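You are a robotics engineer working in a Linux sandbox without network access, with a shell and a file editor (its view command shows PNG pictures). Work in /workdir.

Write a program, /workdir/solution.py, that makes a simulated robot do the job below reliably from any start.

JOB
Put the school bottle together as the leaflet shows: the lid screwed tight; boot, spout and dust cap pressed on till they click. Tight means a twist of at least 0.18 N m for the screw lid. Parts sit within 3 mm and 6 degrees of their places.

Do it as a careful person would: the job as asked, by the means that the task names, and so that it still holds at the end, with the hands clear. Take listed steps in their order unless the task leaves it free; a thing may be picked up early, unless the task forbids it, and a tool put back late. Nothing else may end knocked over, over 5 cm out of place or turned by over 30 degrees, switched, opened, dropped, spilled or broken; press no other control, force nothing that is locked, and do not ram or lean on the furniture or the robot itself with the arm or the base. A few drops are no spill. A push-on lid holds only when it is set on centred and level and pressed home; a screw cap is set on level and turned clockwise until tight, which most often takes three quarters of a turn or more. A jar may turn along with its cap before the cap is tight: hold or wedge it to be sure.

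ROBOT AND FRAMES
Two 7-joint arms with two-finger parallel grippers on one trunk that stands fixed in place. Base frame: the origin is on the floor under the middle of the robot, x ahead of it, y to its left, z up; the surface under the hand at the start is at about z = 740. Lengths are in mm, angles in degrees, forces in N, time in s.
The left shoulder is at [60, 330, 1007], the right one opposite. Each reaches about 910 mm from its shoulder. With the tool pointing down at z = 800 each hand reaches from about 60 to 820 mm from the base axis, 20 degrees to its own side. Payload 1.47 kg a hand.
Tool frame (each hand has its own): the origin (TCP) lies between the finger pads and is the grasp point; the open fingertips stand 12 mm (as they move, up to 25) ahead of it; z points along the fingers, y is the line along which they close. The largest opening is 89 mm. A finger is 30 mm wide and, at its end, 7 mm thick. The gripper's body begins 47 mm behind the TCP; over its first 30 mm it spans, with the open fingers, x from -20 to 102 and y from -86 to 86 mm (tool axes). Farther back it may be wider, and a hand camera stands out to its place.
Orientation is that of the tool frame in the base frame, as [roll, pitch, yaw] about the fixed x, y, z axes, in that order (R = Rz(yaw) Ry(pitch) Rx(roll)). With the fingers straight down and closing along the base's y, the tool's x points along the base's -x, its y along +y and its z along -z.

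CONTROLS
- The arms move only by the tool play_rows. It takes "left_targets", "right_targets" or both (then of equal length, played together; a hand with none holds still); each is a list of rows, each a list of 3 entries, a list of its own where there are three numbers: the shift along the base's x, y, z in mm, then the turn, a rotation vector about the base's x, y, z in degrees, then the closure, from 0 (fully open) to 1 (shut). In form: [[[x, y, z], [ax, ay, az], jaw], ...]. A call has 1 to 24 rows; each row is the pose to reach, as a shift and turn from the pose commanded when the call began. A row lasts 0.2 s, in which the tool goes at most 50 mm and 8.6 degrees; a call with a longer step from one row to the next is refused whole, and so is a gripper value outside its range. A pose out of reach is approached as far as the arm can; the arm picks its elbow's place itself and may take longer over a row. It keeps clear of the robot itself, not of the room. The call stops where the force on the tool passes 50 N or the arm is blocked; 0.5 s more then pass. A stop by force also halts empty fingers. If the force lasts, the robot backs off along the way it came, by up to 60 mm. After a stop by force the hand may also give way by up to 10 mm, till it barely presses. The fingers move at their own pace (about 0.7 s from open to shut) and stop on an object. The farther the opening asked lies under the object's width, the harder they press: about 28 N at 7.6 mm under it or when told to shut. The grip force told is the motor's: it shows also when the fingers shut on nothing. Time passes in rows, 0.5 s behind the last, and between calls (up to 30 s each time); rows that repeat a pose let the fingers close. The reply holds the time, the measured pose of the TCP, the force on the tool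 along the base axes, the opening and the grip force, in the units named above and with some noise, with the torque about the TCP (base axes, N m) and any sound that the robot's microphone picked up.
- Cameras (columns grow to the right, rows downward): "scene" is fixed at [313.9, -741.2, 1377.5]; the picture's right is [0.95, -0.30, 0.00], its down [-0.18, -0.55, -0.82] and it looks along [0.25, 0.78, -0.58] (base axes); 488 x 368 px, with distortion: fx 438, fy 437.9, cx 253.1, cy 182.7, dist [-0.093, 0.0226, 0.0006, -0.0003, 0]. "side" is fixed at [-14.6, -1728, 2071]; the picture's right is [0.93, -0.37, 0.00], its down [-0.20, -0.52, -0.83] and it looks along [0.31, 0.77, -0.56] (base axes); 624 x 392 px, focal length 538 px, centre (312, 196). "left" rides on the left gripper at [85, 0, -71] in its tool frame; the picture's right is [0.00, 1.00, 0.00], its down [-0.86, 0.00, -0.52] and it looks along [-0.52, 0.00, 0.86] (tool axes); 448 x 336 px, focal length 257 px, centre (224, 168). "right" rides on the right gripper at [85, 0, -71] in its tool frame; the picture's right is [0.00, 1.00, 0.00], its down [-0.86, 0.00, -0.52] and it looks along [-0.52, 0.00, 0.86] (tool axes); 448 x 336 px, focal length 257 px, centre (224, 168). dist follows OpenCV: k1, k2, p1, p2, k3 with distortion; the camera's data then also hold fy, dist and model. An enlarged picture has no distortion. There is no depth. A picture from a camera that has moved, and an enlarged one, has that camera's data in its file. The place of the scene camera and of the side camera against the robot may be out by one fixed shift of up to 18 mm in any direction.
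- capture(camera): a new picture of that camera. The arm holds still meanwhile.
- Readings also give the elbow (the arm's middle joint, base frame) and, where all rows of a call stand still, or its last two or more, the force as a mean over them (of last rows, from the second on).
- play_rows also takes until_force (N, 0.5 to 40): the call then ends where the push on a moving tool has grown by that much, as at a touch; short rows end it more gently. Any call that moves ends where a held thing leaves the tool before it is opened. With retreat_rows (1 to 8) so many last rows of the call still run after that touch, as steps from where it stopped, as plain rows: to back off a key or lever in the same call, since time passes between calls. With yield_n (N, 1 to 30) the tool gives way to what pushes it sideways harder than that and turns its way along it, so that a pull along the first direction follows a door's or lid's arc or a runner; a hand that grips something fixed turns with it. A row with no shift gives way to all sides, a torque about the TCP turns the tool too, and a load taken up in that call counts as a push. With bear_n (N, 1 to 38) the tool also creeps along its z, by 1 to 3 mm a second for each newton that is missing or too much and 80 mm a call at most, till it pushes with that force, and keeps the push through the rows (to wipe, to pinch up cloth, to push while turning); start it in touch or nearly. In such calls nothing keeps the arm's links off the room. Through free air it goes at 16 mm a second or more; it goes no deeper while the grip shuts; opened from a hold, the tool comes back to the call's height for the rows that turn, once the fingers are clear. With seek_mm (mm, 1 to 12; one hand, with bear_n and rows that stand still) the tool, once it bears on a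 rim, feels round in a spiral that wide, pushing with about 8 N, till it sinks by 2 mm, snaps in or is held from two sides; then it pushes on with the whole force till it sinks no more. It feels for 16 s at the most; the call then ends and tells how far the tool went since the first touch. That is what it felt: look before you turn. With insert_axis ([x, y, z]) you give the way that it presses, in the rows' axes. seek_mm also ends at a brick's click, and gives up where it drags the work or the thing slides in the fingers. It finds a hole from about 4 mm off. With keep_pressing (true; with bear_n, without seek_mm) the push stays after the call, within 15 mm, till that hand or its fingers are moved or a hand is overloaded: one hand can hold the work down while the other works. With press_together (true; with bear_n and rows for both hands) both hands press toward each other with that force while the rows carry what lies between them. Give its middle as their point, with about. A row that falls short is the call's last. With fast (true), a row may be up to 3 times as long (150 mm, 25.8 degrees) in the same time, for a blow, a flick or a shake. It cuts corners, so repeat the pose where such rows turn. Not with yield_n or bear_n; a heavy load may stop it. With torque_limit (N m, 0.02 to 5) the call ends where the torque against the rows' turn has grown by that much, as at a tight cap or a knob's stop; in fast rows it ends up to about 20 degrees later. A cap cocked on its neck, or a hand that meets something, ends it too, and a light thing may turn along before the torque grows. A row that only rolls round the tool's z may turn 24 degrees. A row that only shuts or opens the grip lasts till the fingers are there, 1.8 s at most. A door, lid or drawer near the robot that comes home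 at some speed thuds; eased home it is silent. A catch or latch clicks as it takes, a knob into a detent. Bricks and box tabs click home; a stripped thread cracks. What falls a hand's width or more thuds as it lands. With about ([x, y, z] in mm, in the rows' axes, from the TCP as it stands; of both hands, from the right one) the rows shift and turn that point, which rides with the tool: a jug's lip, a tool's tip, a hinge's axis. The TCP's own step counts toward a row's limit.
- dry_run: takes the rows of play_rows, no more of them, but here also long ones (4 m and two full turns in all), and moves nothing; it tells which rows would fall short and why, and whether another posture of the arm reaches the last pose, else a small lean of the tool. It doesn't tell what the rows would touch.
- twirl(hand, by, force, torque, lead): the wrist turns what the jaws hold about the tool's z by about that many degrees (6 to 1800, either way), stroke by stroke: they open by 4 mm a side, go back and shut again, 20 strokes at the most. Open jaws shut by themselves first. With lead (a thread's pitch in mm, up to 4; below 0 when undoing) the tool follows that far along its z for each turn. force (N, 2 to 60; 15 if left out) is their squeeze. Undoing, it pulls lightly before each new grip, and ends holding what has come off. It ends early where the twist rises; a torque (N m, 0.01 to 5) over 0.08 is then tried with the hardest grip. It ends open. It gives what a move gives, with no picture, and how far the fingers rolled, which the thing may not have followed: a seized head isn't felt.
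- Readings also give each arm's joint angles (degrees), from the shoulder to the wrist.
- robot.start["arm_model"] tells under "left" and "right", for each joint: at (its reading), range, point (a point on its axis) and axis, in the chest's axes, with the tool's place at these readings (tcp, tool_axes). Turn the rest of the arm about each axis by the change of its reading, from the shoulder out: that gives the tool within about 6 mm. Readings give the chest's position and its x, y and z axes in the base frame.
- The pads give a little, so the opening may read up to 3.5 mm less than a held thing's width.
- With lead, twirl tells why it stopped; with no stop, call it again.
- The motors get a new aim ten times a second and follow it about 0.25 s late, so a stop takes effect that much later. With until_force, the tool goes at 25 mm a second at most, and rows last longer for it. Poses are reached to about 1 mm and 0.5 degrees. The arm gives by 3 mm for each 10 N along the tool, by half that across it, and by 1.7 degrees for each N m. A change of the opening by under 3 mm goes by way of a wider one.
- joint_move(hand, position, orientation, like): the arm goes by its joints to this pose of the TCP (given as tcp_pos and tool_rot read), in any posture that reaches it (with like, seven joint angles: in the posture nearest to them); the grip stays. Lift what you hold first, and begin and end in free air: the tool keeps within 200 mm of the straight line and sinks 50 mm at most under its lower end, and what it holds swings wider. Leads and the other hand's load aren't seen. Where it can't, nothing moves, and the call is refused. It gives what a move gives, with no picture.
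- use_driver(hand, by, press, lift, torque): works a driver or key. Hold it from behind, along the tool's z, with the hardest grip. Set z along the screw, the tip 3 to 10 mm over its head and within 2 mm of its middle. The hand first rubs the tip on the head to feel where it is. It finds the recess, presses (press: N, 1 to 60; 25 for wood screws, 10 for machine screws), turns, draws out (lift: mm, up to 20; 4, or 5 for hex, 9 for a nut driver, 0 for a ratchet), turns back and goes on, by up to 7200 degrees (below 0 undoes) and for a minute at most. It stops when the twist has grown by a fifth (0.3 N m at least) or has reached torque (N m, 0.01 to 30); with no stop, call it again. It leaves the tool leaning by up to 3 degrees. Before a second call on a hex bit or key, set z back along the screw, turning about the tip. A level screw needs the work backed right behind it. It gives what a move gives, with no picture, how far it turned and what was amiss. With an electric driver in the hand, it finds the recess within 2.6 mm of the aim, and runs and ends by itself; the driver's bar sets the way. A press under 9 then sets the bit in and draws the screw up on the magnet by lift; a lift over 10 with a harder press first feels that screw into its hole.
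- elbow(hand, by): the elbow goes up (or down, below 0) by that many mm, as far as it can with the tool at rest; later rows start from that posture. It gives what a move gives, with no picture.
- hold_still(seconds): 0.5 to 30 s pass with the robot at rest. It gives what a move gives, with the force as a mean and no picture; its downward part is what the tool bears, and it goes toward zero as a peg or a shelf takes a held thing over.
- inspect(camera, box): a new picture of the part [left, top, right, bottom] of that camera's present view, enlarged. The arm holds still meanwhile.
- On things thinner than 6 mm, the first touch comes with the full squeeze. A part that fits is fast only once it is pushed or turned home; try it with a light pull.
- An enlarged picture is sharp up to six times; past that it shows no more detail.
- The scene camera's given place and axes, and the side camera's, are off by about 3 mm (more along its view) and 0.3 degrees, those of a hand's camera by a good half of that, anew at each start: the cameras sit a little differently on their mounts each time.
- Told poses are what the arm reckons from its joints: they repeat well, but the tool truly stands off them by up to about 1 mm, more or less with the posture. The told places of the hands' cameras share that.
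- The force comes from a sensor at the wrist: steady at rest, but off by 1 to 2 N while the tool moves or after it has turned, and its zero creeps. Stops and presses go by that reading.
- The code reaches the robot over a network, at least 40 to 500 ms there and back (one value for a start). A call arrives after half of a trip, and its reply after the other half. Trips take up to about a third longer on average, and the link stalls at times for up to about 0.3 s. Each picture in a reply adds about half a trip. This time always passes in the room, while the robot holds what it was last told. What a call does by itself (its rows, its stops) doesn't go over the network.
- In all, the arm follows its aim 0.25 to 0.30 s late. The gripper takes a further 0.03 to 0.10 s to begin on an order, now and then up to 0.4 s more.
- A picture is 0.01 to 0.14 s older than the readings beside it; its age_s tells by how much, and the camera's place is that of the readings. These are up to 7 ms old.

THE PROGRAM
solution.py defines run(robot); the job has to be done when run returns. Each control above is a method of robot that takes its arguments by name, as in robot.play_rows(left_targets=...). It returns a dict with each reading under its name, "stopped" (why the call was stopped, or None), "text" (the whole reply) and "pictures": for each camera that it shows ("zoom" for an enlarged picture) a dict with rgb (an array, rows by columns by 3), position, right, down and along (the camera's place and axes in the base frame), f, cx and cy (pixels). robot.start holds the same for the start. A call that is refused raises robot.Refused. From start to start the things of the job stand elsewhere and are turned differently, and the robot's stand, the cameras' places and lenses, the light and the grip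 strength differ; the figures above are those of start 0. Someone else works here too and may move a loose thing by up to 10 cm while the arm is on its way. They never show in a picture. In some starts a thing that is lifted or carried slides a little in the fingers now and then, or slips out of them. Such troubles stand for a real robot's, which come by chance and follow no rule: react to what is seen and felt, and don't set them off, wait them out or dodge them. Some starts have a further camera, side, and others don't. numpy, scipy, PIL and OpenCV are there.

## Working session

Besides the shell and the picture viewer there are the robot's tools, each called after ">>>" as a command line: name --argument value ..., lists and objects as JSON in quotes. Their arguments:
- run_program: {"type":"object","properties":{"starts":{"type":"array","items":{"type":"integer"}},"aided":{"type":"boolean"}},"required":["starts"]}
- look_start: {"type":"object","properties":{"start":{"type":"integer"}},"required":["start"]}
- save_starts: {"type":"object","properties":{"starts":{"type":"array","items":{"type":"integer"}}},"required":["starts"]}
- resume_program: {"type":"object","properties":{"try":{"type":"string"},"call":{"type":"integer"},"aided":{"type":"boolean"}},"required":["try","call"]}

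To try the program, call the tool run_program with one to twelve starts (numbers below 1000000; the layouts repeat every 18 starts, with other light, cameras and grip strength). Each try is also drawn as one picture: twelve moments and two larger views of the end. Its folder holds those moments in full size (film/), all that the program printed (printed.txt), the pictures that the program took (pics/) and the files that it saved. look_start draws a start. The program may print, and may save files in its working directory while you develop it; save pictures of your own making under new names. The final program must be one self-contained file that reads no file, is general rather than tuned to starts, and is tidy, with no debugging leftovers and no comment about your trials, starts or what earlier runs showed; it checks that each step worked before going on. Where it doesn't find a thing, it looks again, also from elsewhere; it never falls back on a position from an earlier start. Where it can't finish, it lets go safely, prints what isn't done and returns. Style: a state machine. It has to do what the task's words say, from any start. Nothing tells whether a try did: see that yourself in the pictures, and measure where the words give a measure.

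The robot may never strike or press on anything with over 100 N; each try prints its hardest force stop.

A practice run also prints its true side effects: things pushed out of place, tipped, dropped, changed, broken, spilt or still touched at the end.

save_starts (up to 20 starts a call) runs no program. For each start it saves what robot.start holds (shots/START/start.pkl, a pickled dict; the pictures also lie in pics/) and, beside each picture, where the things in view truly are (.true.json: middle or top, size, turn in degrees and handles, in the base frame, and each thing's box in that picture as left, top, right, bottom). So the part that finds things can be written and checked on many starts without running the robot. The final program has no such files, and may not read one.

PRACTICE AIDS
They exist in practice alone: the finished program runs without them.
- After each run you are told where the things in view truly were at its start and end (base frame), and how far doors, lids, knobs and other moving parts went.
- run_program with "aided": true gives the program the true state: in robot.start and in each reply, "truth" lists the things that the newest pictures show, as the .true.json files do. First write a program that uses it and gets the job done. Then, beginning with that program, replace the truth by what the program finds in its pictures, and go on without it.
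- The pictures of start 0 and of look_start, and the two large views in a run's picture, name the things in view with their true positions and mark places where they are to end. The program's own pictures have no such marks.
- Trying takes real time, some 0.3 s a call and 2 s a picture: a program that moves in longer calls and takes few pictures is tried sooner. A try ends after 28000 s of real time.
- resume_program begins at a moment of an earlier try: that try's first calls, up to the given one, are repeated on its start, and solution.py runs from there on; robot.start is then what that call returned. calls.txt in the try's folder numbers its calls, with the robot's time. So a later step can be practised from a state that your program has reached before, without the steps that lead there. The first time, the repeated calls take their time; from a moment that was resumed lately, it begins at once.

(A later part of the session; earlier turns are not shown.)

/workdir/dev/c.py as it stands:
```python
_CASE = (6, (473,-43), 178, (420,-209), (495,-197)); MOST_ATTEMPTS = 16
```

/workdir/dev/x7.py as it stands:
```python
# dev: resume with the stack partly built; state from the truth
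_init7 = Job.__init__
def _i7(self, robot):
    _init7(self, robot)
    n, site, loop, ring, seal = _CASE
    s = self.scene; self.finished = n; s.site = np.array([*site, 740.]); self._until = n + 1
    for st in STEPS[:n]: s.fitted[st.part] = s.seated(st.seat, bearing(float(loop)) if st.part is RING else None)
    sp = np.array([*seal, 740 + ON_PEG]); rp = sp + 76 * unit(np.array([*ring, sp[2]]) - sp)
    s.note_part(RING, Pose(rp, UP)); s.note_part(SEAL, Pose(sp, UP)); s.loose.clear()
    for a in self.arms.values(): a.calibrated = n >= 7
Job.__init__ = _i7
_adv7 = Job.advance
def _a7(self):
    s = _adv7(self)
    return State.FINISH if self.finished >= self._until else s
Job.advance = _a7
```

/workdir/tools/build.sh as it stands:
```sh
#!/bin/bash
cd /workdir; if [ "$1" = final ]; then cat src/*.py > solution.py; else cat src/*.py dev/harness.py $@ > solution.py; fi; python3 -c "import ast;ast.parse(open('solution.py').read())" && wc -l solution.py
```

```bash
cd /workdir; cut -c1-170 runs/065_start274/log.txt | grep -v "^ *lower\|nudge" | head -70
```

```text
SURVEY spout left #0 t559.0
    #1 t562.9 r play_15 [300.1, -470.4, 1080.7] [179.8, -0.1, 37.7] w 45.6 g 0.1 F [0.1, -0.2, -0.1] Tz 0.0 q [-11, -40, -12, 132, -8, 87, -58]
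    #2 t564.0 l play_1 [300.1, 470.6, 1080.0] [180.0, 0.1, -69.7] w 88.9 g 0.1 F [-0.4, -0.1, -0.1] Tz 0.01 q [-48, -40, 12, 132, 7, 87, -109]
    #3 t568.9 l play_20 [520.0, 229.7, 1100.0] [180.0, 0.0, 90.1] w 88.9 g 0.2 F [-0.5, 0.3, -0.2] Tz 0.02 q [-96, -48, 69, 92, 46, 103, 67]
    #4 t570.5 l elbow0 [519.5, 229.4, 1099.6] [-179.9, -0.1, 89.9] w 88.9 g 0.1 F [-0.8, 0.2, -0.1] Tz 0.01 q [-73, -8, 79, 96, 8, 85, 95] !! left hand out of reach, appr
    #5 settled by 0.7
  fit0 #7 spout q0.53 n149 at [568.  -24.4 755.6] tilt 0.0 d [-0.3 -1.3  0.  -0.  -0.  -0. ] err [2.  3.6 4.6] true tilt 118
  fit1 #7 spout q0.60 n156 at [566.8 -27.2 754.1] tilt 91.4 d [-1.7 -0.4 -0.1  1.4 -0.1 -5.9] err [0.8 0.8 3.1] true tilt 118
  fit2 #7 spout q0.59 n157 at [566.3 -27.2 754. ] tilt 91.2 d [-0.2 -0.4 -0.2  1.2 -0.2  0.6] err [0.3 0.8 3. ] true tilt 118
  fit3 #7 spout q0.96 n137 at [567.3 -25.7 751. ] tilt 118.2 d [-1.5  0.8 -0.4  0.2  0.2 -1.9] err [ 1.3  2.3 -0. ] true tilt 118
  fit4 #7 spout q0.97 n137 at [567.2 -25.8 751. ] tilt 117.8 d [ 0.5  0.7 -0.4 -0.2 -0.6  7. ] err [ 1.2  2.2 -0. ] true tilt 118
  fit5 #7 spout q0.69 n141 at [566.9 -10.5 755.5] tilt 180.0 d [-0.8 -0.4 -0.   0.  -0.  -0. ] err [ 0.9 17.5  4.5] true tilt 118
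  fit6 #8 dust cap q0.75 n228 at [573.3 -63.7 763.8] tilt 0.0 d [-0.4  1.8 -0.  -0.  -0.   0. ] err [ 0.3  3.3 -0.2] true tilt 0
  fit7 #8 dust cap q0.43 n262 at [572.4 -62.4 765.1] tilt 89.8 d [-1.3  3.4  0.1  0.  -0.2 -5.9] err [-0.6  4.6  1.1] true tilt 0
  fit8 #8 dust cap q0.48 n263 at [573.3 -62.1 764.8] tilt 91.2 d [-0.3  2.3 -0.2  0.2 -1.2  0.1] err [0.3 4.9 0.8] true tilt 0
  fit9 #8 dust cap q0.47 n229 at [572.8 -60.6 763.8] tilt 180.0 d [ 0.3  0.7 -0.  -0.   0.   0. ] err [-0.2  6.4 -0.2] true tilt 0
    #9 t576.0 l play_9 [300.0, 470.1, 1080.3] [-179.9, 0.2, 125.8] w 88.9 g 0.1 F [-0.3, 0.1, 0.1] Tz 0.04 q [-65, -43, 22, 131, 15, 90, 76]
    #10 t577.3 l elbow0 [300.4, 469.6, 1080.0] [-179.8, 0.0, 125.7] w 88.9 g 0.0 F [-0.9, 0.2, -0.2] Tz 0.03 q [-41, -39, 7, 132, 4, 87, 90] !! left hand out of reach, ap
    #11 t578.6 r play_1 [300.3, -470.0, 1080.6] [179.7, 0.1, 37.9] w 88.9 g 0.1 F [-0.6, 0.0, -0.1] Tz 0.0 q [-11, -40, -12, 132, -8, 87, -58]
    #12 t582.5 r play_16 [520.1, -269.8, 1100.1] [-179.8, -0.1, -89.9] w 88.9 g 0.0 F [0.5, -0.6, -0.4] Tz 0.0 q [-22, -3, 29, 98, 1, 84, 96]
CALIBRATE spout right #14 t583.7
    #15 t586.4 r play_8 [573.7, -23.1, 955.8] [179.8, -0.1, -90.3] w 88.9 g 0.0 F [0.6, -0.7, 0.2] Tz 0.0 q [2, 30, 37, 83, -19, 72, 132]
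    #16 t587.5 r play_1 [573.1, -24.0, 933.5] [179.9, -0.1, -90.3] w 88.5 g 0.1 F [-0.3, -0.4, -0.4] Tz 0.01 q [2, 31, 37, 86, -19, 69, 132]
    #19 t590.6 r play_1 [573.4, -52.9, 933.7] [179.9, -0.1, -90.3] w 88.9 g 0.1 F [-0.5, -0.5, -0.2] Tz 0.0 q [-1, 27, 36, 91, -17, 67, 129]
    #22 t595.8 r play_14 [563.8, -66.2, 844.4] [179.9, 0.1, 19.8] w 88.9 g 0.0 F [-0.6, 0.3, -0.1] Tz 0.0 q [-16, 40, 54, 100, -37, 59, 31]
    #23 t597.1 r elbow0 [563.8, -66.6, 844.4] [179.9, 0.1, 19.8] w 88.9 g 0.0 F [-0.8, 0.3, 0.2] Tz 0.01 q [-1, 31, 34, 101, -21, 53, 21] !! right hand out of reach, appr
    #26 t600.6 r play_3 [563.8, -67.3, 955.9] [179.9, 0.1, 19.8] w 88.9 g 0.0 F [-0.5, -0.2, 0.1] Tz 0.0 q [-3, 23, 37, 93, -15, 68, 17]
    #27 t604.6 r play_16 [581.6, -71.1, 955.7] [-180.0, 0.1, 140.1] w 88.9 g 0.0 F [-0.3, -1.0, -0.3] Tz 0.0 q [-15, 33, 55, 88, -28, 73, -96]
    #28 t606.0 r play_3 [581.8, -70.9, 873.1] [-179.9, 0.0, 140.0] w 88.9 g 0.0 F [0.2, -1.0, -0.9] Tz 0.01 q [-14, 37, 51, 95, -32, 62, -93]
    #29 t607.5 r elbow0 [581.8, -71.2, 873.6] [180.0, 0.0, 140.0] w 88.9 g 0.1 F [0.3, -1.0, -0.5] Tz 0.01 q [10, 27, 18, 96, -10, 57, -107] !! right hand out of reach, a
    #32 t610.3 r play_3 [557.7, -50.5, 978.5] [-180.0, 0.1, 139.9] w 88.9 g 0.0 F [0.5, -1.4, -0.5] Tz 0.01 q [11, 20, 21, 90, -7, 70, -105]
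    #33 settled by 0.5
  fit10 #34 dust cap q0.96 n1113 at [572.6 -67.3 763.8] tilt 0.0 d [-0.7 -3.7  0.  -0.  -0.   0.   0.3 -1.4 -1.9  0.1  0.1  0. ] err [-0.4 -0.3 -0.2] true tilt 0
    #35 t615.5 r play_13 [299.6, -470.1, 1080.1] [-179.9, 0.0, 69.5] w 88.9 g 0.1 F [-0.5, -0.1, 0.0] Tz 0.0 q [-18, -39, -8, 132, -5, 87, -93]
    #36 t619.6 l play_16 [559.2, -101.4, 955.8] [179.8, 0.0, 70.1] w 88.9 g 0.0 F [-1.0, 0.2, -0.8] Tz 0.01 q [17, 48, 45, 59, -32, 83, 125]
    #37 t620.6 l play_1 [559.9, -101.1, 933.0] [179.7, 0.1, 70.1] w 88.9 g 0.1 F [-0.5, 0.2, -0.6] Tz 0.01 q [15, 49, 46, 62, -34, 80, 126]
    #38 t621.9 l elbow0 [559.5, -101.4, 933.6] [179.6, 0.1, 70.1] w 88.9 g 0.0 F [-0.7, 0.0, 0.0] Tz 0.01 q [25, 43, 25, 63, -17, 76, 119] !! left hand out of reach, appr
    #41 t624.5 l play_2 [571.7, -73.1, 934.0] [-179.6, 0.1, 80.0] w 88.9 g 0.0 F [-0.5, -0.2, -0.1] Tz 0.01 q [23, 41, 23, 66, -15, 75, 126]
    #44 t629.9 l play_16 [565.9, -57.1, 874.0] [-179.9, 0.1, -40.3] w 88.9 g 0.1 F [-0.8, 0.2, -0.2] Tz -0.01 q [8, 45, 42, 77, -31, 68, 14]
    #45 t631.2 l elbow0 [565.9, -56.8, 874.1] [-179.8, 0.0, -40.2] w 88.9 g 0.0 F [-0.5, 0.0, -0.4] Tz 0.0 q [17, 40, 27, 78, -19, 65, 8] !! left hand out of reach, appro
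    #48 t634.1 l play_3 [565.9, -56.6, 956.3] [-179.9, 0.0, -40.2] w 88.9 g 0.1 F [-0.3, 0.4, 0.3] Tz -0.01 q [18, 37, 28, 70, -17, 76, 6]
    #49 t637.7 l play_14 [582.0, -58.1, 956.4] [179.9, 0.1, -149.9] w 88.9 g 0.1 F [-1.2, 0.1, -0.3] Tz 0.05 q [12, 45, 44, 63, -30, 81, -99]
    #50 t639.7 l play_3 [582.8, -59.2, 844.9] [180.0, 0.1, -149.8] w 88.9 g 0.1 F [-0.6, 0.1, 0.2] Tz 0.04 q [10, 50, 40, 74, -33, 67, -96]
    #51 t641.0 l elbow0 [582.1, -59.2, 844.8] [179.9, 0.1, -149.8] w 88.9 g 0.0 F [-0.9, 0.0, -0.3] Tz 0.04 q [18, 45, 27, 75, -21, 64, -101] !! left hand out of reach, a
    #54 t644.0 l play_4 [555.9, -73.5, 977.7] [-179.9, -0.3, -150.2] w 88.9 g 0.1 F [-1.0, 0.3, -1.1] Tz 0.04 q [20, 38, 29, 65, -17, 80, -102]
    #55 settled by 1.0
  fit11 #56 dust cap q0.94 n1113 at [573.  -67.3 763.7] tilt 0.0 d [-0.4 -3.6 -0.  -0.  -0.  -0.  -0.5  0.5 -1.4 -0.2 -0.1  0.1] err [-0.  -0.3 -0.3] true tilt 0
SURVEY spout left #56 t645.2
    #57 t647.3 l play_1 [556.1, -73.4, 977.6] [-179.9, -0.3, -150.2] w 88.9 g 0.1 F [-1.2, 0.0, -0.4] Tz 0.04 q [20, 38, 29, 65, -17, 80, -102]
    #58 t652.3 l play_21 [531.3, 132.8, 1059.7] [-180.0, 0.2, 12.9] w 88.9 g 0.2 F [-0.5, -0.2, -0.4] Tz -0.01 q [15, 6, 7, 94, 0, 79, 36]
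    #59 t655.0 l play_10 [519.9, 230.6, 1100.5] [179.9, 0.1, 89.9] w 88.9 g 0.0 F [-0.6, 0.0, -0.4] Tz 0.01 q [10, -1, 1, 96, 0, 84, 102]
    #60 settled by 0.5
  fit12 #62 spout q0.52 n147 at [567.  -27.1 755.6] tilt 0.0 d [ 0.2 -1.9  0.  -0.  -0.  -0. ] err [1.  0.9 4.6] true tilt 118
  fit13 #62 spout q0.59 n155 at [565.9 -30.  754.2] tilt 91.5 d [-1.2 -1.1 -0.   1.5 -0.1 -6.3] err [-0.1 -2.   3.2] true tilt 118
  fit14 #62 spout q0.62 n161 at [566.8 -12.1 754.2] tilt 89.5 d [  2.4   1.    0.    0.5   0.1 -17.6] err [ 0.8 15.9  3.2] true tilt 118
  fit15 #62 spout q0.53 n139 at [570.8 -26.7 751.4] tilt 118.3 d [-0.6 -0.7  0.1 -0.1  0.5 -5.5] err [4.8 1.3 0.4] true tilt 118
  fit16 #62 spout q0.96 n139 at [566.3 -28.1 751.5] tilt 117.5 d [ 1.1  0.6  0.1 -0.6 -0.5  7. ] err [ 0.3 -0.1  0.5] true tilt 118
  fit17 #62 spout q0.72 n142 at [566.3 -13.2 755.5] tilt 180.0 d [-0.  -1.1 -0.   0.  -0.   0. ] err [ 0.3 14.8  4.5] true tilt 118
  fit18 #63 dust cap q0.87 n228 at [572.4 -67.  763.8] tilt 0.0 d [-0.1  1.3 -0.  -0.  -0.   0. ] err [-0.6 -0.  -0.2] true tilt 0
  fit19 #63 dust cap q0.47 n203 at [571.9 -65.2 764.7] tilt 90.4 d [-0.5  1.9 -0.3 -0.1  0.4 -3.2] err [-1.1  1.8  0.7] true tilt 0
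  fit20 #63 dust cap q0.46 n209 at [572.2 -64.9 764.7] tilt 91.3 d [-0.2  2.3 -0.3  0.2 -1.2 -1.4] err [-0.8  2.1  0.7] true tilt 0
  fit21 #63 dust cap q0.62 n231 at [572.  -62.9 763.8] tilt 180.0 d [-0.4  1.1 -0.  -0.   0.   0. ] err [-1.   4.1 -0.2] true tilt 0
    #64 t660.6 l play_9 [299.6, 469.2, 1080.0] [-179.8, 0.3, 130.6] w 88.9 g 0.0 F [-1.0, 0.1, -0.5] Tz 0.04 q [-8, -41, -14, 132, -9, 88, 111]
    #65 t661.5 r play_1 [299.8, -470.0, 1080.1] [-179.8, 0.0, 69.6] w 88.9 g 0.1 F [-0.4, -0.1, -0.1] Tz 0.0 q [-18, -39, -8, 132, -5, 87, -93]
    #66 t666.4 r play_20 [520.5, -270.3, 1100.3] [179.9, 0.0, -89.9] w 88.9 g 0.1 F [-0.3, -0.2, -0.1] Tz 0.0 q [-38, -3, 44, 97, 2, 84, 95]
PLAN spout right #68 t667.6
APPROACH spout right #68 t667.6
    #69 t671.3 r play_1 [520.3, -270.5, 1100.3] [179.9, 0.0, -89.8] w 44.8 g 0.0 F [-0.6, -0.2, -0.2] Tz 0.0 q [-38, -3, 44, 97, 2, 84, 95]
    #70 t676.3 r play_21 [576.2, -45.6, 983.9] [-171.8, 4.4, 77.2] w 44.8 g 0.1 F [0.1, -0.3, -0.1] Tz -0.01 q [-6, 47, 62, 66, -35, 96, -29]
    #71 t678.1 r play_2 [580.3, -24.7, 973.3] [-170.0, 2.2, 92.6] w 44.8 g 0.0 F [0.2, -0.3, -0.4] Tz -0.01 q [-1, 51, 62, 59, -38, 98, -43]
```

View /workdir/runs/065_start274/film.png

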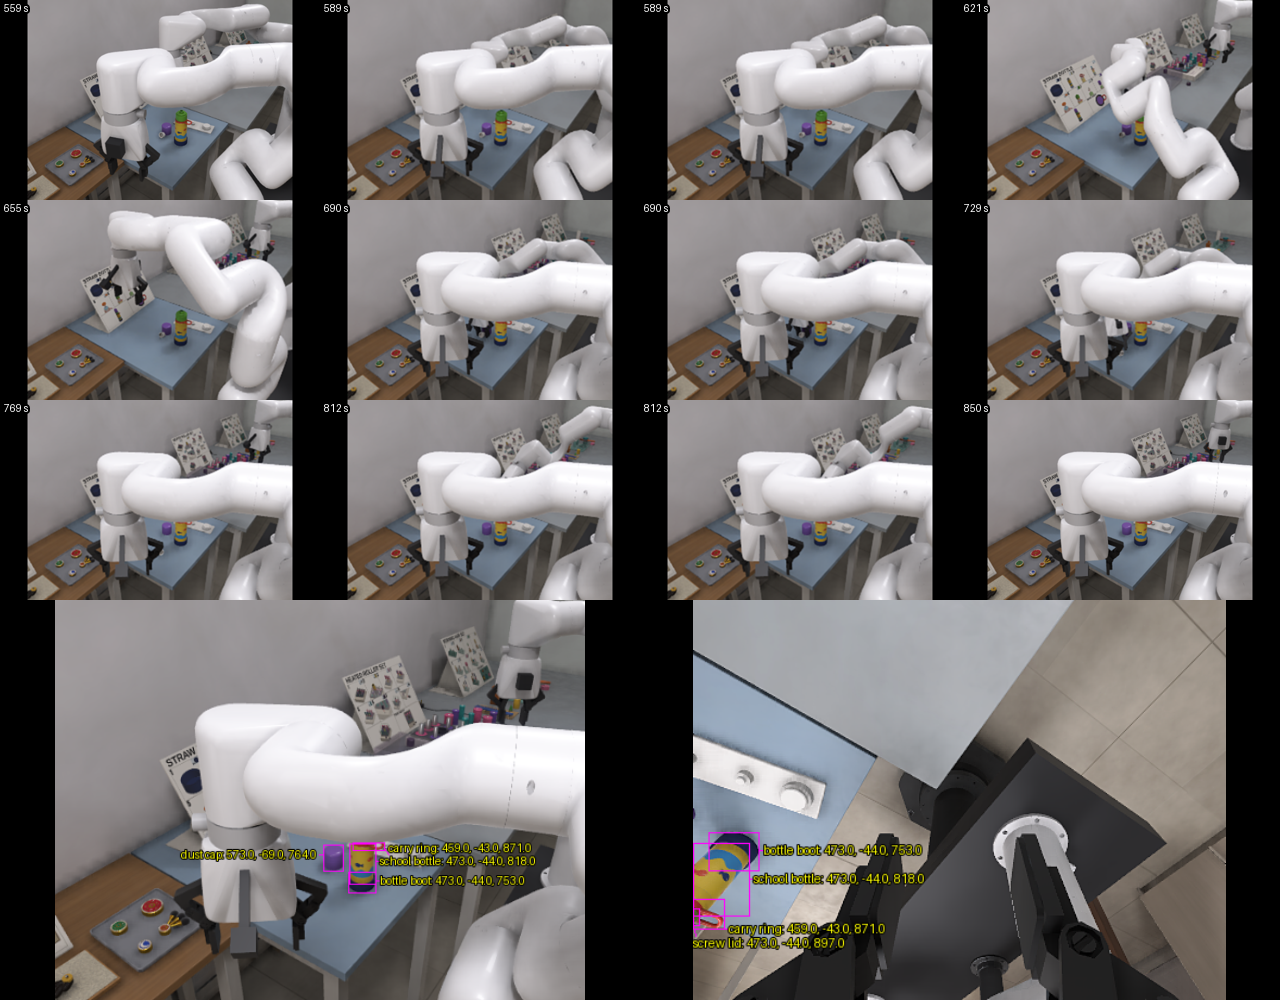

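```bash
cd /workdir; sed -n '71,400p' runs/065_start274/log.txt | sed 's/ q \[.*//' | cut -c1-150 | grep -v "q0\.[0-7]" | awk 'NR<36 || /^[A-Z]/ || /fit/' | head -90
```

```text
    #72 t679.8 r play_4 [580.4, -24.4, 838.3] [-170.2, 2.2, 93.0] w 44.8 g 0.1 F [-0.2, -0.3, -0.2] Tz 0.0
    #73 t681.3 r elbow0 [580.4, -23.8, 838.7] [-170.1, 2.1, 93.0] w 44.8 g 0.1 F [-0.5, 0.5, -0.3] Tz 0.02
    #74 settled by 0.6
  fit22 #75 spout q1.00 n133 at [566.2 -28.1 751.3] tilt 117.5 d [-0.1 -0.1 -0.1 -0.1 -0.   0.5] err [ 0.2 -0.1  0.3] true tilt 118
GRASP spout right #75 t682.5
    #76 t683.7 r play_1 [578.0, -27.5, 827.7] [-170.3, 2.2, 93.0] w 44.8 g 0.0 F [-0.3, -0.4, -0.3] Tz 0.0
    #77 t686.8 r play_12 [569.1, -30.4, 770.5] [-170.2, 2.2, 93.0] w 44.8 g 0.1 F [0.5, 0.0, 0.2] Tz 0.0
  fit23 #79 spout q1.00 n126 at [566.  -28.1 751.1] tilt 117.7 d [-0.1  0.1 -0.2  0.2  0.  -0.2] err [ 0.  -0.1  0.1] true tilt 118
    #80 t689.4 r play_1 [568.6, -28.2, 768.6] [-170.0, 1.8, 93.1] w 44.8 g 0.0 F [0.1, -0.1, -0.2] Tz 0.01
    #81 t690.3 r play_1 [568.7, -28.2, 768.6] [-170.0, 1.7, 93.0] w 44.8 g 0.0 F [0.1, -0.3, 0.1] Tz 0.0
    #82 t691.2 r play_1 [568.9, -26.9, 768.7] [-170.3, 2.2, 93.0] w 44.8 g 0.1 F [0.3, -0.5, 0.1] Tz -0.01
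    #83 t692.8 r play_1 [569.0, -27.0, 768.7] [-170.3, 2.2, 93.0] w 28.1 g 28.2 F [-0.1, -0.4, 0.2] Tz -0.01
    #84 t694.5 r play_5 [569.0, -27.2, 795.0] [-170.3, 2.1, 93.0] w 28.1 g 27.8 F [0.0, -0.4, 0.5] Tz -0.01
CARRY spout right #84 t694.5
PUT_DOWN spout right #84 t694.5
    #85 t698.3 r play_14 [492.8, 85.7, 789.6] [-180.0, 30.4, 139.9] w 28.1 g 27.8 F [0.1, -0.5, 1.0] Tz 0.03
    #86 t699.2 r play_1 [492.8, 85.0, 786.8] [-180.0, 30.3, 139.9] w 28.1 g 27.8 F [0.1, -1.1, 0.7] Tz 0.07
    #87 t700.1 r play_1 [493.6, 86.0, 785.0] [-180.0, 30.3, 139.9] w 28.1 g 27.9 F [0.2, -0.9, 0.6] Tz 0.05
    #88 t701.0 r play_1 [492.7, 85.5, 782.5] [-180.0, 30.3, 139.8] w 28.1 g 27.6 F [-0.2, -0.9, 0.4] Tz 0.07
    #89 t701.9 r play_1 [493.3, 86.4, 781.5] [179.9, 30.3, 140.3] w 28.1 g 28.4 F [0.3, -0.5, 0.9] Tz 0.02
    #90 t702.9 r play_1 [493.0, 85.7, 779.2] [179.9, 30.3, 139.8] w 28.1 g 27.8 F [0.0, -0.6, 0.6] Tz 0.05
    #91 t703.8 r play_1 [492.9, 85.8, 776.9] [179.9, 30.3, 139.8] w 28.1 g 27.4 F [-0.1, -1.0, 0.7] Tz 0.07
    #92 t704.7 r play_1 [493.1, 85.8, 775.2] [179.9, 30.3, 139.8] w 28.1 g 27.3 F [0.2, -0.8, 0.8] Tz 0.05
    #93 t705.6 r play_1 [493.1, 86.0, 773.8] [-179.6, 30.2, 140.4] w 28.1 g 27.7 F [-0.2, -0.7, 0.5] Tz 0.06
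    #94 t706.5 r play_1 [493.1, 85.8, 772.8] [-179.6, 30.2, 140.4] w 28.1 g 28.2 F [-0.2, -1.1, 0.7] Tz 0.08
    #95 t707.4 r play_1 [492.1, 86.4, 770.4] [179.8, 30.4, 140.1] w 28.1 g 27.5 F [0.2, -0.8, 0.5] Tz 0.05
    #96 t708.3 r play_1 [492.8, 85.3, 769.5] [179.8, 30.3, 139.6] w 28.1 g 27.8 F [0.3, -1.3, 0.7] Tz 0.07
    #97 t709.2 r play_1 [493.6, 86.0, 769.2] [179.9, 30.4, 140.1] w 28.1 g 27.6 F [-1.0, -2.4, 4.9] Tz 0.04
    #98 t710.1 r play_1 [493.6, 86.0, 769.3] [179.9, 30.2, 140.2] w 28.1 g 28.0 F [-0.9, -0.1, 3.3] Tz 0.03
    #99 t711.2 r play_1 [494.1, 84.9, 768.7] [179.9, 30.2, 140.1] w 45.2 g 0.0 F [0.1, -1.1, 0.7] Tz 0.06
    #100 t712.2 r play_1 [494.2, 85.2, 771.7] [179.9, 30.2, 140.1] w 45.2 g 0.1 F [-0.2, -0.8, 0.8] Tz 0.07
    #101 t713.9 r play_5 [467.1, 107.6, 831.6] [179.9, 30.2, 140.2] w 45.2 g 0.1 F [0.1, -0.7, 0.1] Tz 0.03
PLAN spout right #101 t713.9
APPROACH spout right #101 t713.9
    #102 t715.2 r play_1 [467.2, 107.7, 831.5] [179.9, 30.2, 140.1] w 45.2 g 0.1 F [0.2, -0.8, 0.7] Tz 0.04
  fit24 #108 spout q1.00 n144 at [501.6  81.6 754.4] tilt 89.7 d [ 1.6  1.6  0.2 -0.2 -0.2  0.4] err [-0.4  0.6  0.4] true tilt 90
GRASP spout right #108 t724.3
  fit25 #112 spout q0.96 n118 at [501.4  81.2 754.1] tilt 89.8 d [-0.2 -0.4 -0.4  0.   0.1  0. ] err [-0.6  0.2  0.1] true tilt 90
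PRINT GRASP: the spout has slipped
RECOVER spout right #116 t736.2
PRINT RECOVER: stopped in row 1 (right hand): the held thing left the tool
RECOVER spout right #117 t737.0
CHECK spout right #121 t741.9
FIND_STACK spout right #128 t749.3
SURVEY spout right #135 t753.6
  fit40 #141 spout q1.00 n151 at [504.4  78.1 751.6] tilt 118.3 d [-0.4  0.1  0.2 -0.1  0.5 -5.1] err [0.4 0.1 0.6] true tilt 118
  fit41 #141 spout q0.83 n137 at [496.   76.  751.2] tilt 117.9 d [ 0.7  0.1 -0.1 -0.4 -0.6  8.4] err [-8.  -2.   0.2] true tilt 118
  fit43 #142 dust cap q0.96 n230 at [572.6 -69.3 763.7] tilt 0.0 d [-0.   1.3 -0.1 -0.  -0.   0. ] err [-0.4 -0.3 -0.3] true tilt 0
PLAN spout right #147 t777.6
APPROACH spout right #147 t777.6
  fit47 #154 spout q1.00 n148 at [503.7  78.1 751.3] tilt 118.6 d [-0.7  0.  -0.3  0.2  0.2  0.1] err [-0.3  0.1  0.3] true tilt 118
GRASP spout right #154 t791.5
  fit48 #158 spout q0.90 n135 at [503.3  78.1 751.1] tilt 118.5 d [-0.5  0.  -0.2 -0.1 -0.1 -0. ] err [-0.7  0.1  0.1] true tilt 118
CARRY spout right #161 t801.4
  fit49 #164 lid q0.94 n168 at [472.7 -44.  897.5] tilt 0.0 d [ 0.5 -0.6 -6.  -0.  -0.   0. ] err [-0.3 -1.   0.5] true tilt 0
SET_ON spout right #164 t807.0
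CHECK spout right #187 t837.2
  fit58 #193 spout q0.98 n302 at [472.6 -44.6 924.1] tilt 1.4 d [-0.1 -0.6 -0.2  1.3  0.5 -0. ] err [-0.4 -0.6  0.1] true tilt 0
FINISH dust cap right #193 t845.4
PRINT Not done: dust cap.
```

```bash
cd /workdir; grep -E "^ +#(10[5-9]|11[0-9]) " runs/065_start274/log.txt | sed 's/ q \[[^]]*\]//' | cut -c1-200
```

```text
    #105 t721.8 r play_4 [549.3, 38.7, 817.7] [-179.7, -44.9, 139.7] w 45.2 g 0.0 F [1.3, 0.0, -0.9] Tz 0.08
    #106 t723.1 r elbow0 [549.1, 38.7, 817.2] [-179.6, -44.9, 139.6] w 45.2 g 0.0 F [0.9, -0.6, -1.6] Tz 0.01 !! right hand out of reach, approached as far as the arm can: row 1
    #109 t725.7 r play_1 [546.9, 44.0, 812.8] [179.7, -44.7, 140.6] w 45.2 g 0.2 F [0.5, -0.5, -1.6] Tz -0.01
    #110 t729.0 r play_12 [515.5, 70.2, 771.1] [179.7, -44.8, 140.6] w 45.2 g 0.0 F [0.5, 0.1, 0.2] Tz 0.04
    #113 t732.2 r play_1 [513.2, 71.2, 769.2] [179.7, -44.7, 140.6] w 45.2 g 0.2 F [0.7, 0.1, 0.1] Tz 0.06
    #114 t733.1 r play_1 [513.1, 71.2, 769.0] [179.7, -44.7, 140.6] w 45.2 g 0.1 F [0.5, 0.1, 0.3] Tz 0.05
    #115 t734.5 r play_1 [513.1, 71.2, 769.0] [179.7, -44.7, 140.6] w 28.1 g 28.4 F [0.2, 0.1, -0.2] Tz 0.03
    #116 t736.2 r play_5 [513.1, 71.1, 794.9] [179.7, -44.7, 140.6] w 0.0 g 21.7 F [0.3, -0.1, 0.0] Tz 0.02
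    #117 t737.0 r play_1 [513.0, 71.1, 794.6] [179.7, -44.7, 140.6] w 0.0 g 21.7 F [0.3, 0.0, -0.1] Tz 0.03 !! stopped in row 1 (right hand): the held thing left the tool; the commanded pose is now th
    #118 t738.0 r play_1 [513.0, 71.1, 794.6] [179.7, -44.7, 140.6] w 0.0 g 21.8 F [0.4, -0.1, -0.3] Tz 0.03
    #119 t739.3 r play_1 [513.0, 71.1, 794.6] [179.7, -44.7, 140.6] w 45.2 g 0.2 F [0.4, -0.1, 0.2] Tz 0.02
```

```bash
cd /workdir; echo "_CASE = (3, (409,169), 180, (449,-108), (523,-116)); MOST_ATTEMPTS = 20" > dev/c.py; tools/build.sh dev/c.py dev/x7.py
```

```text
2015 solution.py
```

>>> resume_program --try "062_start277" --call 220 --aided true

```text
start 277: the program ran to its end; ended at 571 s after 166 calls; force stops 0; side effects: none; picture: runs/066_start277/film.png
truly, at the start (base frame, mm): bottle boot middle [491.0, 42.0, 753.0], turned 83.0 degrees; carry ring middle [435.0, -106.0, 762.0], turned 174.0 degrees; drinking straw middle [608.0, 34.0, 753.0], turned -144.0 degrees; sealing ring middle [523.0, -116.0, 760.0], turned 84.0 degrees; school bottle middle [670.0, 237.0, 813.0], turned 154.0 degrees; screw lid middle [682.0, -73.0, 761.0], turned -71.0 degrees; drinking spout middle [531.0, 197.0, 755.0], turned 2.0 degrees; dust cap middle [361.0, 51.0, 764.0], turned -52.0 degrees; drying stand middle [518.0, -115.0, 770.0], turned -96.0 degrees; plait tassel middle [673.0, 422.0, 754.0], turned -90.0 degrees; moon ornament middle [666.0, 500.0, 750.0], turned -90.0 degrees; jewellery tray middle [713.0, 455.0, 745.0], turned -90.0 degrees; large head jewel middle [753.0, 415.0, 750.0], turned -90.0 degrees
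truly, at the end (base frame, mm): bottle boot middle [408.0, 169.0, 753.0], turned -106.0 degrees; carry ring middle [422.0, 170.0, 871.0], turned 2.0 degrees; drinking straw middle [408.0, 168.0, 837.0], turned -162.0 degrees; sealing ring middle [523.0, -116.0, 760.0], turned 84.0 degrees; school bottle middle [408.0, 169.0, 818.0], turned -95.0 degrees; screw lid middle [682.0, -73.0, 761.0], turned -71.0 degrees; drinking spout middle [526.0, 226.0, 755.0], turned -22.0 degrees; dust cap middle [361.0, 51.0, 764.0], turned -52.0 degrees; heat knob middle [488.0, -660.0, 749.0], turned -40.0 degrees
GRASP: something keeps the right hand off its aim; Not done: sealing ring, lid, spout, dust cap.
```

```bash
cd /workdir; grep -E "^[A-Z]" runs/066_start277/log.txt | tr '\n' ';'; tools/build.sh final; python3 tools/lint.py; cp solution.py dev/final_v8.py
```

```text
SURVEY straw left #0 t316.7;CALIBRATE straw right #15 t338.9;SURVEY straw left #49 t394.0;PLAN straw right #65 t422.1;APPROACH straw right #65 t422.1;GRASP straw right #70 t431.9;PRINT GRASP: something keeps the right hand off its aim;RECOVER straw right #75 t439.4;FIND_STACK straw right #79 t444.3;SURVEY straw right #88 t452.6;PLAN straw right #103 t478.4;APPROACH straw left #104 t482.8;GRASP straw left #109 t492.3;CARRY straw left #118 t506.2;SET_ON straw left #121 t512.0;CHECK straw left #158 t557.0;FINISH sealing ring left #164 t566.2;PRINT Not done: sealing ring, lid, spout, dust cap.;1939 solution.py
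never loaded: ['_', '__getitem__', '__init__']
triple blanks 0
[(1353, '    def run(self):'), (1938, 'def run(robot):'), (1939, '    Job(robot).run()')]
```

>>> run_program --starts '[284,285,286,287,288,289,290,291,292,293,294,295]'

```text
start 284: the program ran to its end; ended at 606 s after 460 calls; force stops 0; side effects: none; picture: runs/067_start284/film.png
truly, at the start (base frame, mm): bottle boot middle [426.0, 133.0, 753.0], turned 48.0 degrees; carry ring middle [561.0, -117.0, 762.0], turned 144.0 degrees; drinking straw middle [673.0, -242.0, 753.0], turned 83.0 degrees; sealing ring middle [633.0, -169.0, 760.0], turned 54.0 degrees; school bottle middle [497.0, 37.0, 813.0], turned -103.0 degrees; screw lid middle [409.0, -119.0, 761.0], turned -119.0 degrees; drinking spout middle [700.0, 38.0, 755.0], turned -90.0 degrees; dust cap middle [634.0, 138.0, 764.0], turned -25.0 degrees; drying stand middle [629.0, -166.0, 770.0], turned -126.0 degrees
truly, at the end (base frame, mm): bottle boot middle [426.0, 134.0, 753.0], turned 50.0 degrees; carry ring middle [412.0, 136.0, 871.0], turned 175.0 degrees; drinking straw middle [426.0, 134.0, 837.0], turned -160.0 degrees; sealing ring middle [426.0, 135.0, 896.0], turned 173.0 degrees; school bottle middle [426.0, 134.0, 818.0], turned 57.0 degrees; screw lid middle [426.0, 134.0, 897.0], turned 82.0 degrees; drinking spout middle [426.0, 134.0, 924.0], turned 160.0 degrees; dust cap middle [426.0, 134.0, 926.0], turned -35.0 degrees
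The lid bears 0.41 N m.
The bottle is put together.

start 285: the program ran to its end; ended at 752 s after 523 calls; force stops 0; side effects: none; picture: runs/067_start285/film.png
truly, at the start (base frame, mm): bottle boot middle [415.0, -25.0, 753.0], turned -71.0 degrees; carry ring middle [449.0, -178.0, 762.0], turned -180.0 degrees; drinking straw middle [496.0, -280.0, 753.0], turned -34.0 degrees; sealing ring middle [538.0, -178.0, 760.0], turned 90.0 degrees; school bottle middle [586.0, -45.0, 813.0], turned 72.0 degrees; screw lid middle [425.0, 90.0, 761.0], turned -118.0 degrees; drinking spout middle [488.0, -44.0, 755.0], turned -81.0 degrees; dust cap middle [604.0, 40.0, 764.0], turned 72.0 degrees; drying stand middle [533.0, -178.0, 770.0], turned -90.0 degrees
truly, at the end (base frame, mm): bottle boot middle [521.0, 118.0, 753.0], turned -80.0 degrees; carry ring middle [507.0, 121.0, 871.0], turned 168.0 degrees; drinking straw middle [521.0, 118.0, 837.0], turned 167.0 degrees; sealing ring middle [521.0, 118.0, 896.0], turned 176.0 degrees; school bottle middle [521.0, 118.0, 818.0], turned 149.0 degrees; screw lid middle [521.0, 118.0, 897.0], turned -9.0 degrees; drinking spout middle [521.0, 118.0, 924.0], turned -2.0 degrees; dust cap middle [521.0, 118.0, 926.0], turned 83.0 degrees
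GRASP: stopped in row 12 (left hand): the force on the tool changed by as much as was asked
The lid bears 0.29 N m.
The bottle is put together.

start 286: the program ran to its end; ended at 607 s after 489 calls; force stops 0; side effects: none; picture: runs/067_start286/film.png
truly, at the start (base frame, mm): bottle boot middle [446.0, 262.0, 753.0], turned -93.0 degrees; carry ring middle [424.0, -67.0, 762.0], turned 177.0 degrees; drinking straw middle [550.0, 156.0, 753.0], turned 30.0 degrees; sealing ring middle [513.0, -72.0, 760.0], turned 87.0 degrees; school bottle middle [688.0, 251.0, 813.0], turned 60.0 degrees; screw lid middle [420.0, 80.0, 761.0], turned -91.0 degrees; drinking spout middle [547.0, 9.0, 755.0], turned 119.0 degrees; dust cap middle [677.0, 114.0, 764.0], turned 127.0 degrees; plait tassel middle [673.0, 472.0, 754.0], turned -90.0 degrees; moon ornament middle [666.0, 550.0, 750.0], turned -90.0 degrees; drying stand middle [508.0, -72.0, 770.0], turned -93.0 degrees; jewellery tray middle [713.0, 505.0, 745.0], turned -90.0 degrees; large head jewel middle [753.0, 465.0, 750.0], turned -90.0 degrees; medium medallion middle [758.0, 550.0, 750.0], turned -90.0 degrees
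truly, at the end (base frame, mm): bottle boot middle [391.0, 180.0, 753.0], turned -63.0 degrees; carry ring middle [378.0, 175.0, 871.0], turned -161.0 degrees; drinking straw middle [390.0, 180.0, 837.0], turned 35.0 degrees; sealing ring middle [390.0, 181.0, 896.0], turned -163.0 degrees; school bottle middle [391.0, 180.0, 818.0], turned 169.0 degrees; screw lid middle [391.0, 180.0, 897.0], turned -162.0 degrees; drinking spout middle [391.0, 180.0, 924.0], turned -60.0 degrees; dust cap middle [391.0, 180.0, 926.0], turned 147.0 degrees; heat knob middle [488.0, -610.0, 749.0], turned -40.0 degrees; clear cover middle [638.0, -535.0, 793.0], turned -90.0 degrees
The lid bears 0.31 N m.
The bottle is put together.

start 287: the program ran to its end; ended at 844 s after 533 calls; force stops 0; side effects: none; picture: runs/067_start287/film.png
truly, at the start (base frame, mm): bottle boot middle [617.0, -61.0, 753.0], turned 3.0 degrees; carry ring middle [489.0, -160.0, 762.0], turned -180.0 degrees; drinking straw middle [485.0, -268.0, 753.0], turned 117.0 degrees; sealing ring middle [578.0, -160.0, 760.0], turned 90.0 degrees; school bottle middle [683.0, 84.0, 813.0], turned -14.0 degrees; screw lid middle [446.0, 32.0, 761.0], turned -40.0 degrees; drinking spout middle [391.0, 173.0, 755.0], turned -26.0 degrees; dust cap middle [539.0, 97.0, 764.0], turned 74.0 degrees; drying stand middle [573.0, -160.0, 770.0], turned -90.0 degrees
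truly, at the end (base frame, mm): bottle boot middle [571.0, 2.0, 753.0], turned -171.0 degrees; carry ring middle [585.0, 1.0, 871.0], turned -5.0 degrees; drinking straw middle [571.0, 2.0, 836.0], turned 50.0 degrees; sealing ring middle [571.0, 2.0, 896.0], turned 95.0 degrees; school bottle middle [571.0, 2.0, 818.0], turned 122.0 degrees; screw lid middle [571.0, 2.0, 897.0], turned 16.0 degrees; drinking spout middle [571.0, 2.0, 924.0], turned -46.0 degrees; dust cap middle [571.0, 2.0, 926.0], turned -60.0 degrees
CALIBRATE: the views of the dust cap do not agree
The lid bears 0.35 N m.
The bottle is put together.

start 288: the program ran to its end; ended at 623 s after 460 calls; force stops 0; side effects: none; picture: runs/067_start288/film.png
truly, at the start (base frame, mm): bottle boot middle [509.0, -117.0, 753.0], turned 25.0 degrees; carry ring middle [499.0, -258.0, 762.0], turned -168.0 degrees; drinking straw middle [706.0, -287.0, 753.0], turned 151.0 degrees; sealing ring middle [586.0, -240.0, 760.0], turned 102.0 degrees; school bottle middle [470.0, 7.0, 813.0], turned 119.0 degrees; screw lid middle [651.0, -23.0, 761.0], turned 154.0 degrees; drinking spout middle [733.0, 138.0, 755.0], turned 54.0 degrees; dust cap middle [593.0, 103.0, 764.0], turned -29.0 degrees; drying stand middle [582.0, -241.0, 770.0], turned -78.0 degrees
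truly, at the end (base frame, mm): bottle boot middle [508.0, -122.0, 753.0], turned 12.0 degrees; carry ring middle [522.0, -126.0, 871.0], turned -17.0 degrees; drinking straw middle [508.0, -122.0, 837.0], turned 162.0 degrees; sealing ring middle [508.0, -122.0, 896.0], turned -141.0 degrees; school bottle middle [508.0, -122.0, 818.0], turned 86.0 degrees; screw lid middle [508.0, -122.0, 897.0], turned 4.0 degrees; drinking spout middle [508.0, -122.0, 924.0], turned -16.0 degrees; dust cap middle [508.0, -122.0, 926.0], turned -62.0 degrees
The lid bears 0.29 N m.
The bottle is put together.

start 289: the program ran to its end; ended at 593 s after 489 calls; force stops 0; side effects: none; picture: runs/067_start289/film.png
truly, at the start (base frame, mm): bottle boot middle [642.0, 37.0, 753.0], turned 27.0 degrees; carry ring middle [538.0, -63.0, 762.0], turned 164.0 degrees; drinking straw middle [414.0, -16.0, 753.0], turned 170.0 degrees; sealing ring middle [624.0, -87.0, 760.0], turned 74.0 degrees; school bottle middle [607.0, 143.0, 813.0], turned 6.0 degrees; screw lid middle [499.0, 142.0, 761.0], turned -14.0 degrees; drinking spout middle [385.0, 245.0, 755.0], turned 141.0 degrees; dust cap middle [545.0, 258.0, 764.0], turned -87.0 degrees; drying stand middle [619.0, -86.0, 770.0], turned -106.0 degrees
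truly, at the end (base frame, mm): bottle boot middle [448.0, -138.0, 753.0], turned -143.0 degrees; carry ring middle [461.0, -138.0, 871.0], turned 3.0 degrees; drinking straw middle [448.0, -138.0, 837.0], turned 27.0 degrees; sealing ring middle [448.0, -139.0, 896.0], turned 4.0 degrees; school bottle middle [448.0, -138.0, 818.0], turned -75.0 degrees; screw lid middle [448.0, -138.0, 897.0], turned 126.0 degrees; drinking spout middle [448.0, -138.0, 924.0], turned -9.0 degrees; dust cap middle [448.0, -138.0, 926.0], turned -147.0 degrees
The lid bears 0.34 N m.
The bottle is put together.

start 290: the program ran to its end; ended at 856 s after 489 calls; force stops 0; side effects: none; picture: runs/067_start290/film.png
truly, at the start (base frame, mm): bottle boot middle [490.0, 66.0, 753.0], turned -68.0 degrees; carry ring middle [400.0, -262.0, 762.0], turned 169.0 degrees; drinking straw middle [706.0, 0.0, 753.0], turned 22.0 degrees; sealing ring middle [487.0, -280.0, 760.0], turned 79.0 degrees; school bottle middle [444.0, -109.0, 813.0], turned 134.0 degrees; screw lid middle [600.0, 27.0, 761.0], turned 132.0 degrees; drinking spout middle [743.0, 108.0, 755.0], turned 179.0 degrees; dust cap middle [612.0, -113.0, 764.0], turned -156.0 degrees; drying stand middle [482.0, -279.0, 770.0], turned -101.0 degrees; plait tassel middle [723.0, 272.0, 754.0], turned -90.0 degrees; moon ornament middle [716.0, 350.0, 750.0], turned -90.0 degrees
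truly, at the end (base frame, mm): bottle boot middle [488.0, 68.0, 753.0], turned -65.0 degrees; carry ring middle [475.0, 68.0, 871.0], turned 180.0 degrees; drinking straw middle [488.0, 68.0, 837.0], turned -153.0 degrees; sealing ring middle [488.0, 68.0, 896.0], turned -173.0 degrees; school bottle middle [488.0, 68.0, 818.0], turned -106.0 degrees; screw lid middle [488.0, 68.0, 897.0], turned 54.0 degrees; drinking spout middle [488.0, 68.0, 924.0], turned 79.0 degrees; dust cap middle [488.0, 68.0, 926.0], turned 5.0 degrees; drying stand middle [483.0, -279.0, 770.0], turned -101.0 degrees
CALIBRATE: the views of the lid do not agree
The lid bears 0.42 N m.
The bottle is put together.

start 291: the program ran to its end; ended at 566 s after 456 calls; force stops 0; side effects: none; picture: runs/067_start291/film.png
truly, at the start (base frame, mm): bottle boot middle [488.0, 103.0, 753.0], turned -91.0 degrees; carry ring middle [489.0, -260.0, 762.0], turned -180.0 degrees; drinking straw middle [481.0, -351.0, 753.0], turned -81.0 degrees; sealing ring middle [578.0, -260.0, 760.0], turned 90.0 degrees; school bottle middle [606.0, -63.0, 813.0], turned 45.0 degrees; screw lid middle [585.0, 34.0, 761.0], turned 174.0 degrees; drinking spout middle [470.0, -110.0, 755.0], turned 7.0 degrees; dust cap middle [555.0, -148.0, 764.0], turned 178.0 degrees; drying stand middle [573.0, -260.0, 770.0], turned -90.0 degrees; plait tassel middle [723.0, 272.0, 754.0], turned -90.0 degrees; moon ornament middle [716.0, 350.0, 750.0], turned -90.0 degrees; jewellery tray middle [763.0, 305.0, 745.0], turned -90.0 degrees; large head jewel middle [803.0, 265.0, 750.0], turned -90.0 degrees
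truly, at the end (base frame, mm): bottle boot middle [485.0, 100.0, 753.0], turned -100.0 degrees; carry ring middle [472.0, 102.0, 871.0], turned 170.0 degrees; drinking straw middle [486.0, 101.0, 837.0], turned 146.0 degrees; sealing ring middle [486.0, 100.0, 896.0], turned -171.0 degrees; school bottle middle [485.0, 100.0, 818.0], turned -145.0 degrees; screw lid middle [485.0, 100.0, 897.0], turned 1.0 degrees; drinking spout middle [485.0, 100.0, 924.0], turned 87.0 degrees; dust cap middle [485.0, 100.0, 926.0], turned -133.0 degrees
The lid bears 0.44 N m.
The bottle is put together.

start 292: the program ran to its end; ended at 694 s after 537 calls; force stops 0; side effects: none; picture: runs/067_start292/film.png
truly, at the start (base frame, mm): bottle boot middle [472.0, -43.0, 753.0], turned 139.0 degrees; carry ring middle [407.0, -211.0, 762.0], turned -171.0 degrees; drinking straw middle [696.0, -98.0, 753.0], turned 158.0 degrees; sealing ring middle [495.0, -197.0, 760.0], turned 99.0 degrees; school bottle middle [752.0, -250.0, 813.0], turned -86.0 degrees; screw lid middle [638.0, 123.0, 761.0], turned -106.0 degrees; drinking spout middle [605.0, 8.0, 755.0], turned -143.0 degrees; dust cap middle [572.0, -66.0, 764.0], turned 174.0 degrees; drying stand middle [490.0, -197.0, 770.0], turned -81.0 degrees; bottle leaflet middle [914.0, -88.0, 873.0], turned -86.0 degrees; plait tassel middle [723.0, 322.0, 754.0], turned -90.0 degrees
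truly, at the end (base frame, mm): bottle boot middle [473.0, -41.0, 753.0], turned 132.0 degrees; carry ring middle [458.0, -39.0, 871.0], turned 175.0 degrees; drinking straw middle [473.0, -41.0, 837.0], turned 142.0 degrees; sealing ring middle [473.0, -41.0, 896.0], turned 161.0 degrees; school bottle middle [473.0, -41.0, 818.0], turned 150.0 degrees; screw lid middle [473.0, -41.0, 897.0], turned -169.0 degrees; drinking spout middle [473.0, -41.0, 924.0], turned 57.0 degrees; dust cap middle [473.0, -41.0, 926.0], turned -6.0 degrees
CARRY: stopped in row 10 (right hand): the held thing left the tool
The lid bears 0.27 N m.
GRASP: the spout is not seen where it was
The bottle is put together.

start 293: the program ran to its end; ended at 688 s after 486 calls; force stops 0; side effects: none; picture: runs/067_start293/film.png
truly, at the start (base frame, mm): bottle boot middle [346.0, -198.0, 753.0], turned 107.0 degrees; carry ring middle [452.0, -179.0, 762.0], turned -180.0 degrees; drinking straw middle [339.0, -46.0, 751.0], turned 62.0 degrees; sealing ring middle [541.0, -178.0, 760.0], turned 90.0 degrees; school bottle middle [567.0, 171.0, 813.0], turned 177.0 degrees; screw lid middle [338.0, 63.0, 761.0], turned -39.0 degrees; drinking spout middle [587.0, -41.0, 755.0], turned -49.0 degrees; dust cap middle [413.0, 176.0, 764.0], turned -66.0 degrees; drying stand middle [536.0, -178.0, 770.0], turned -90.0 degrees
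truly, at the end (base frame, mm): bottle boot middle [495.0, 51.0, 753.0], turned 65.0 degrees; carry ring middle [508.0, 49.0, 871.0], turned -11.0 degrees; drinking straw middle [495.0, 51.0, 836.0], turned -32.0 degrees; sealing ring middle [496.0, 51.0, 896.0], turned 180.0 degrees; school bottle middle [495.0, 51.0, 818.0], turned -33.0 degrees; screw lid middle [495.0, 51.0, 897.0], turned 89.0 degrees; drinking spout middle [495.0, 51.0, 924.0], turned 91.0 degrees; dust cap middle [495.0, 51.0, 926.0], turned 154.0 degrees
The lid bears 0.38 N m.
The bottle is put together.

start 294: the program ran to its end; ended at 665 s after 489 calls; force stops 0; side effects: none; picture: runs/067_start294/film.png
truly, at the start (base frame, mm): bottle boot middle [439.0, 237.0, 753.0], turned 26.0 degrees; carry ring middle [450.0, -145.0, 762.0], turned -175.0 degrees; drinking straw middle [634.0, -118.0, 753.0], turned -130.0 degrees; sealing ring middle [539.0, -136.0, 760.0], turned 95.0 degrees; school bottle middle [433.0, 4.0, 813.0], turned 104.0 degrees; screw lid middle [718.0, 15.0, 761.0], turned 169.0 degrees; drinking spout middle [617.0, 116.0, 755.0], turned 74.0 degrees; dust cap middle [554.0, 87.0, 764.0], turned 176.0 degrees; drying stand middle [534.0, -137.0, 770.0], turned -85.0 degrees; plait tassel middle [723.0, 422.0, 754.0], turned -90.0 degrees; moon ornament middle [716.0, 500.0, 750.0], turned -90.0 degrees; jewellery tray middle [763.0, 455.0, 745.0], turned -90.0 degrees; large head jewel middle [803.0, 415.0, 750.0], turned -90.0 degrees
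truly, at the end (base frame, mm): bottle boot middle [441.0, 144.0, 753.0], turned 31.0 degrees; carry ring middle [427.0, 145.0, 871.0], turned 174.0 degrees; drinking straw middle [441.0, 144.0, 837.0], turned -42.0 degrees; sealing ring middle [441.0, 144.0, 896.0], turned -157.0 degrees; school bottle middle [441.0, 144.0, 818.0], turned -179.0 degrees; screw lid middle [441.0, 144.0, 897.0], turned -141.0 degrees; drinking spout middle [441.0, 144.0, 924.0], turned -85.0 degrees; dust cap middle [441.0, 144.0, 926.0], turned 176.0 degrees; heat knob middle [538.0, -660.0, 749.0], turned -40.0 degrees
The lid bears 0.32 N m.
The bottle is put together.

start 295: the program ran to its end; ended at 762 s after 498 calls; force stops 0; side effects: none; picture: runs/067_start295/film.png
truly, at the start (base frame, mm): bottle boot middle [491.0, 42.0, 753.0], turned 83.0 degrees; carry ring middle [435.0, -106.0, 762.0], turned 174.0 degrees; drinking straw middle [608.0, 34.0, 753.0], turned -144.0 degrees; sealing ring middle [523.0, -116.0, 760.0], turned 84.0 degrees; school bottle middle [670.0, 237.0, 813.0], turned 154.0 degrees; screw lid middle [682.0, -73.0, 761.0], turned -71.0 degrees; drinking spout middle [531.0, 197.0, 755.0], turned 2.0 degrees; dust cap middle [361.0, 51.0, 764.0], turned -52.0 degrees; drying stand middle [518.0, -115.0, 770.0], turned -96.0 degrees; plait tassel middle [673.0, 422.0, 754.0], turned -90.0 degrees; moon ornament middle [666.0, 500.0, 750.0], turned -90.0 degrees; jewellery tray middle [713.0, 455.0, 745.0], turned -90.0 degrees
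truly, at the end (base frame, mm): bottle boot middle [399.0, 170.0, 753.0], turned -112.0 degrees; carry ring middle [386.0, 167.0, 871.0], turned -171.0 degrees; drinking straw middle [399.0, 170.0, 837.0], turned 54.0 degrees; sealing ring middle [399.0, 170.0, 896.0], turned -172.0 degrees; school bottle middle [399.0, 170.0, 818.0], turned -102.0 degrees; screw lid middle [399.0, 170.0, 897.0], turned 164.0 degrees; drinking spout middle [399.0, 170.0, 924.0], turned -158.0 degrees; dust cap middle [399.0, 170.0, 926.0], turned 58.0 degrees
The lid bears 0.33 N m.
The bottle is put together.
```

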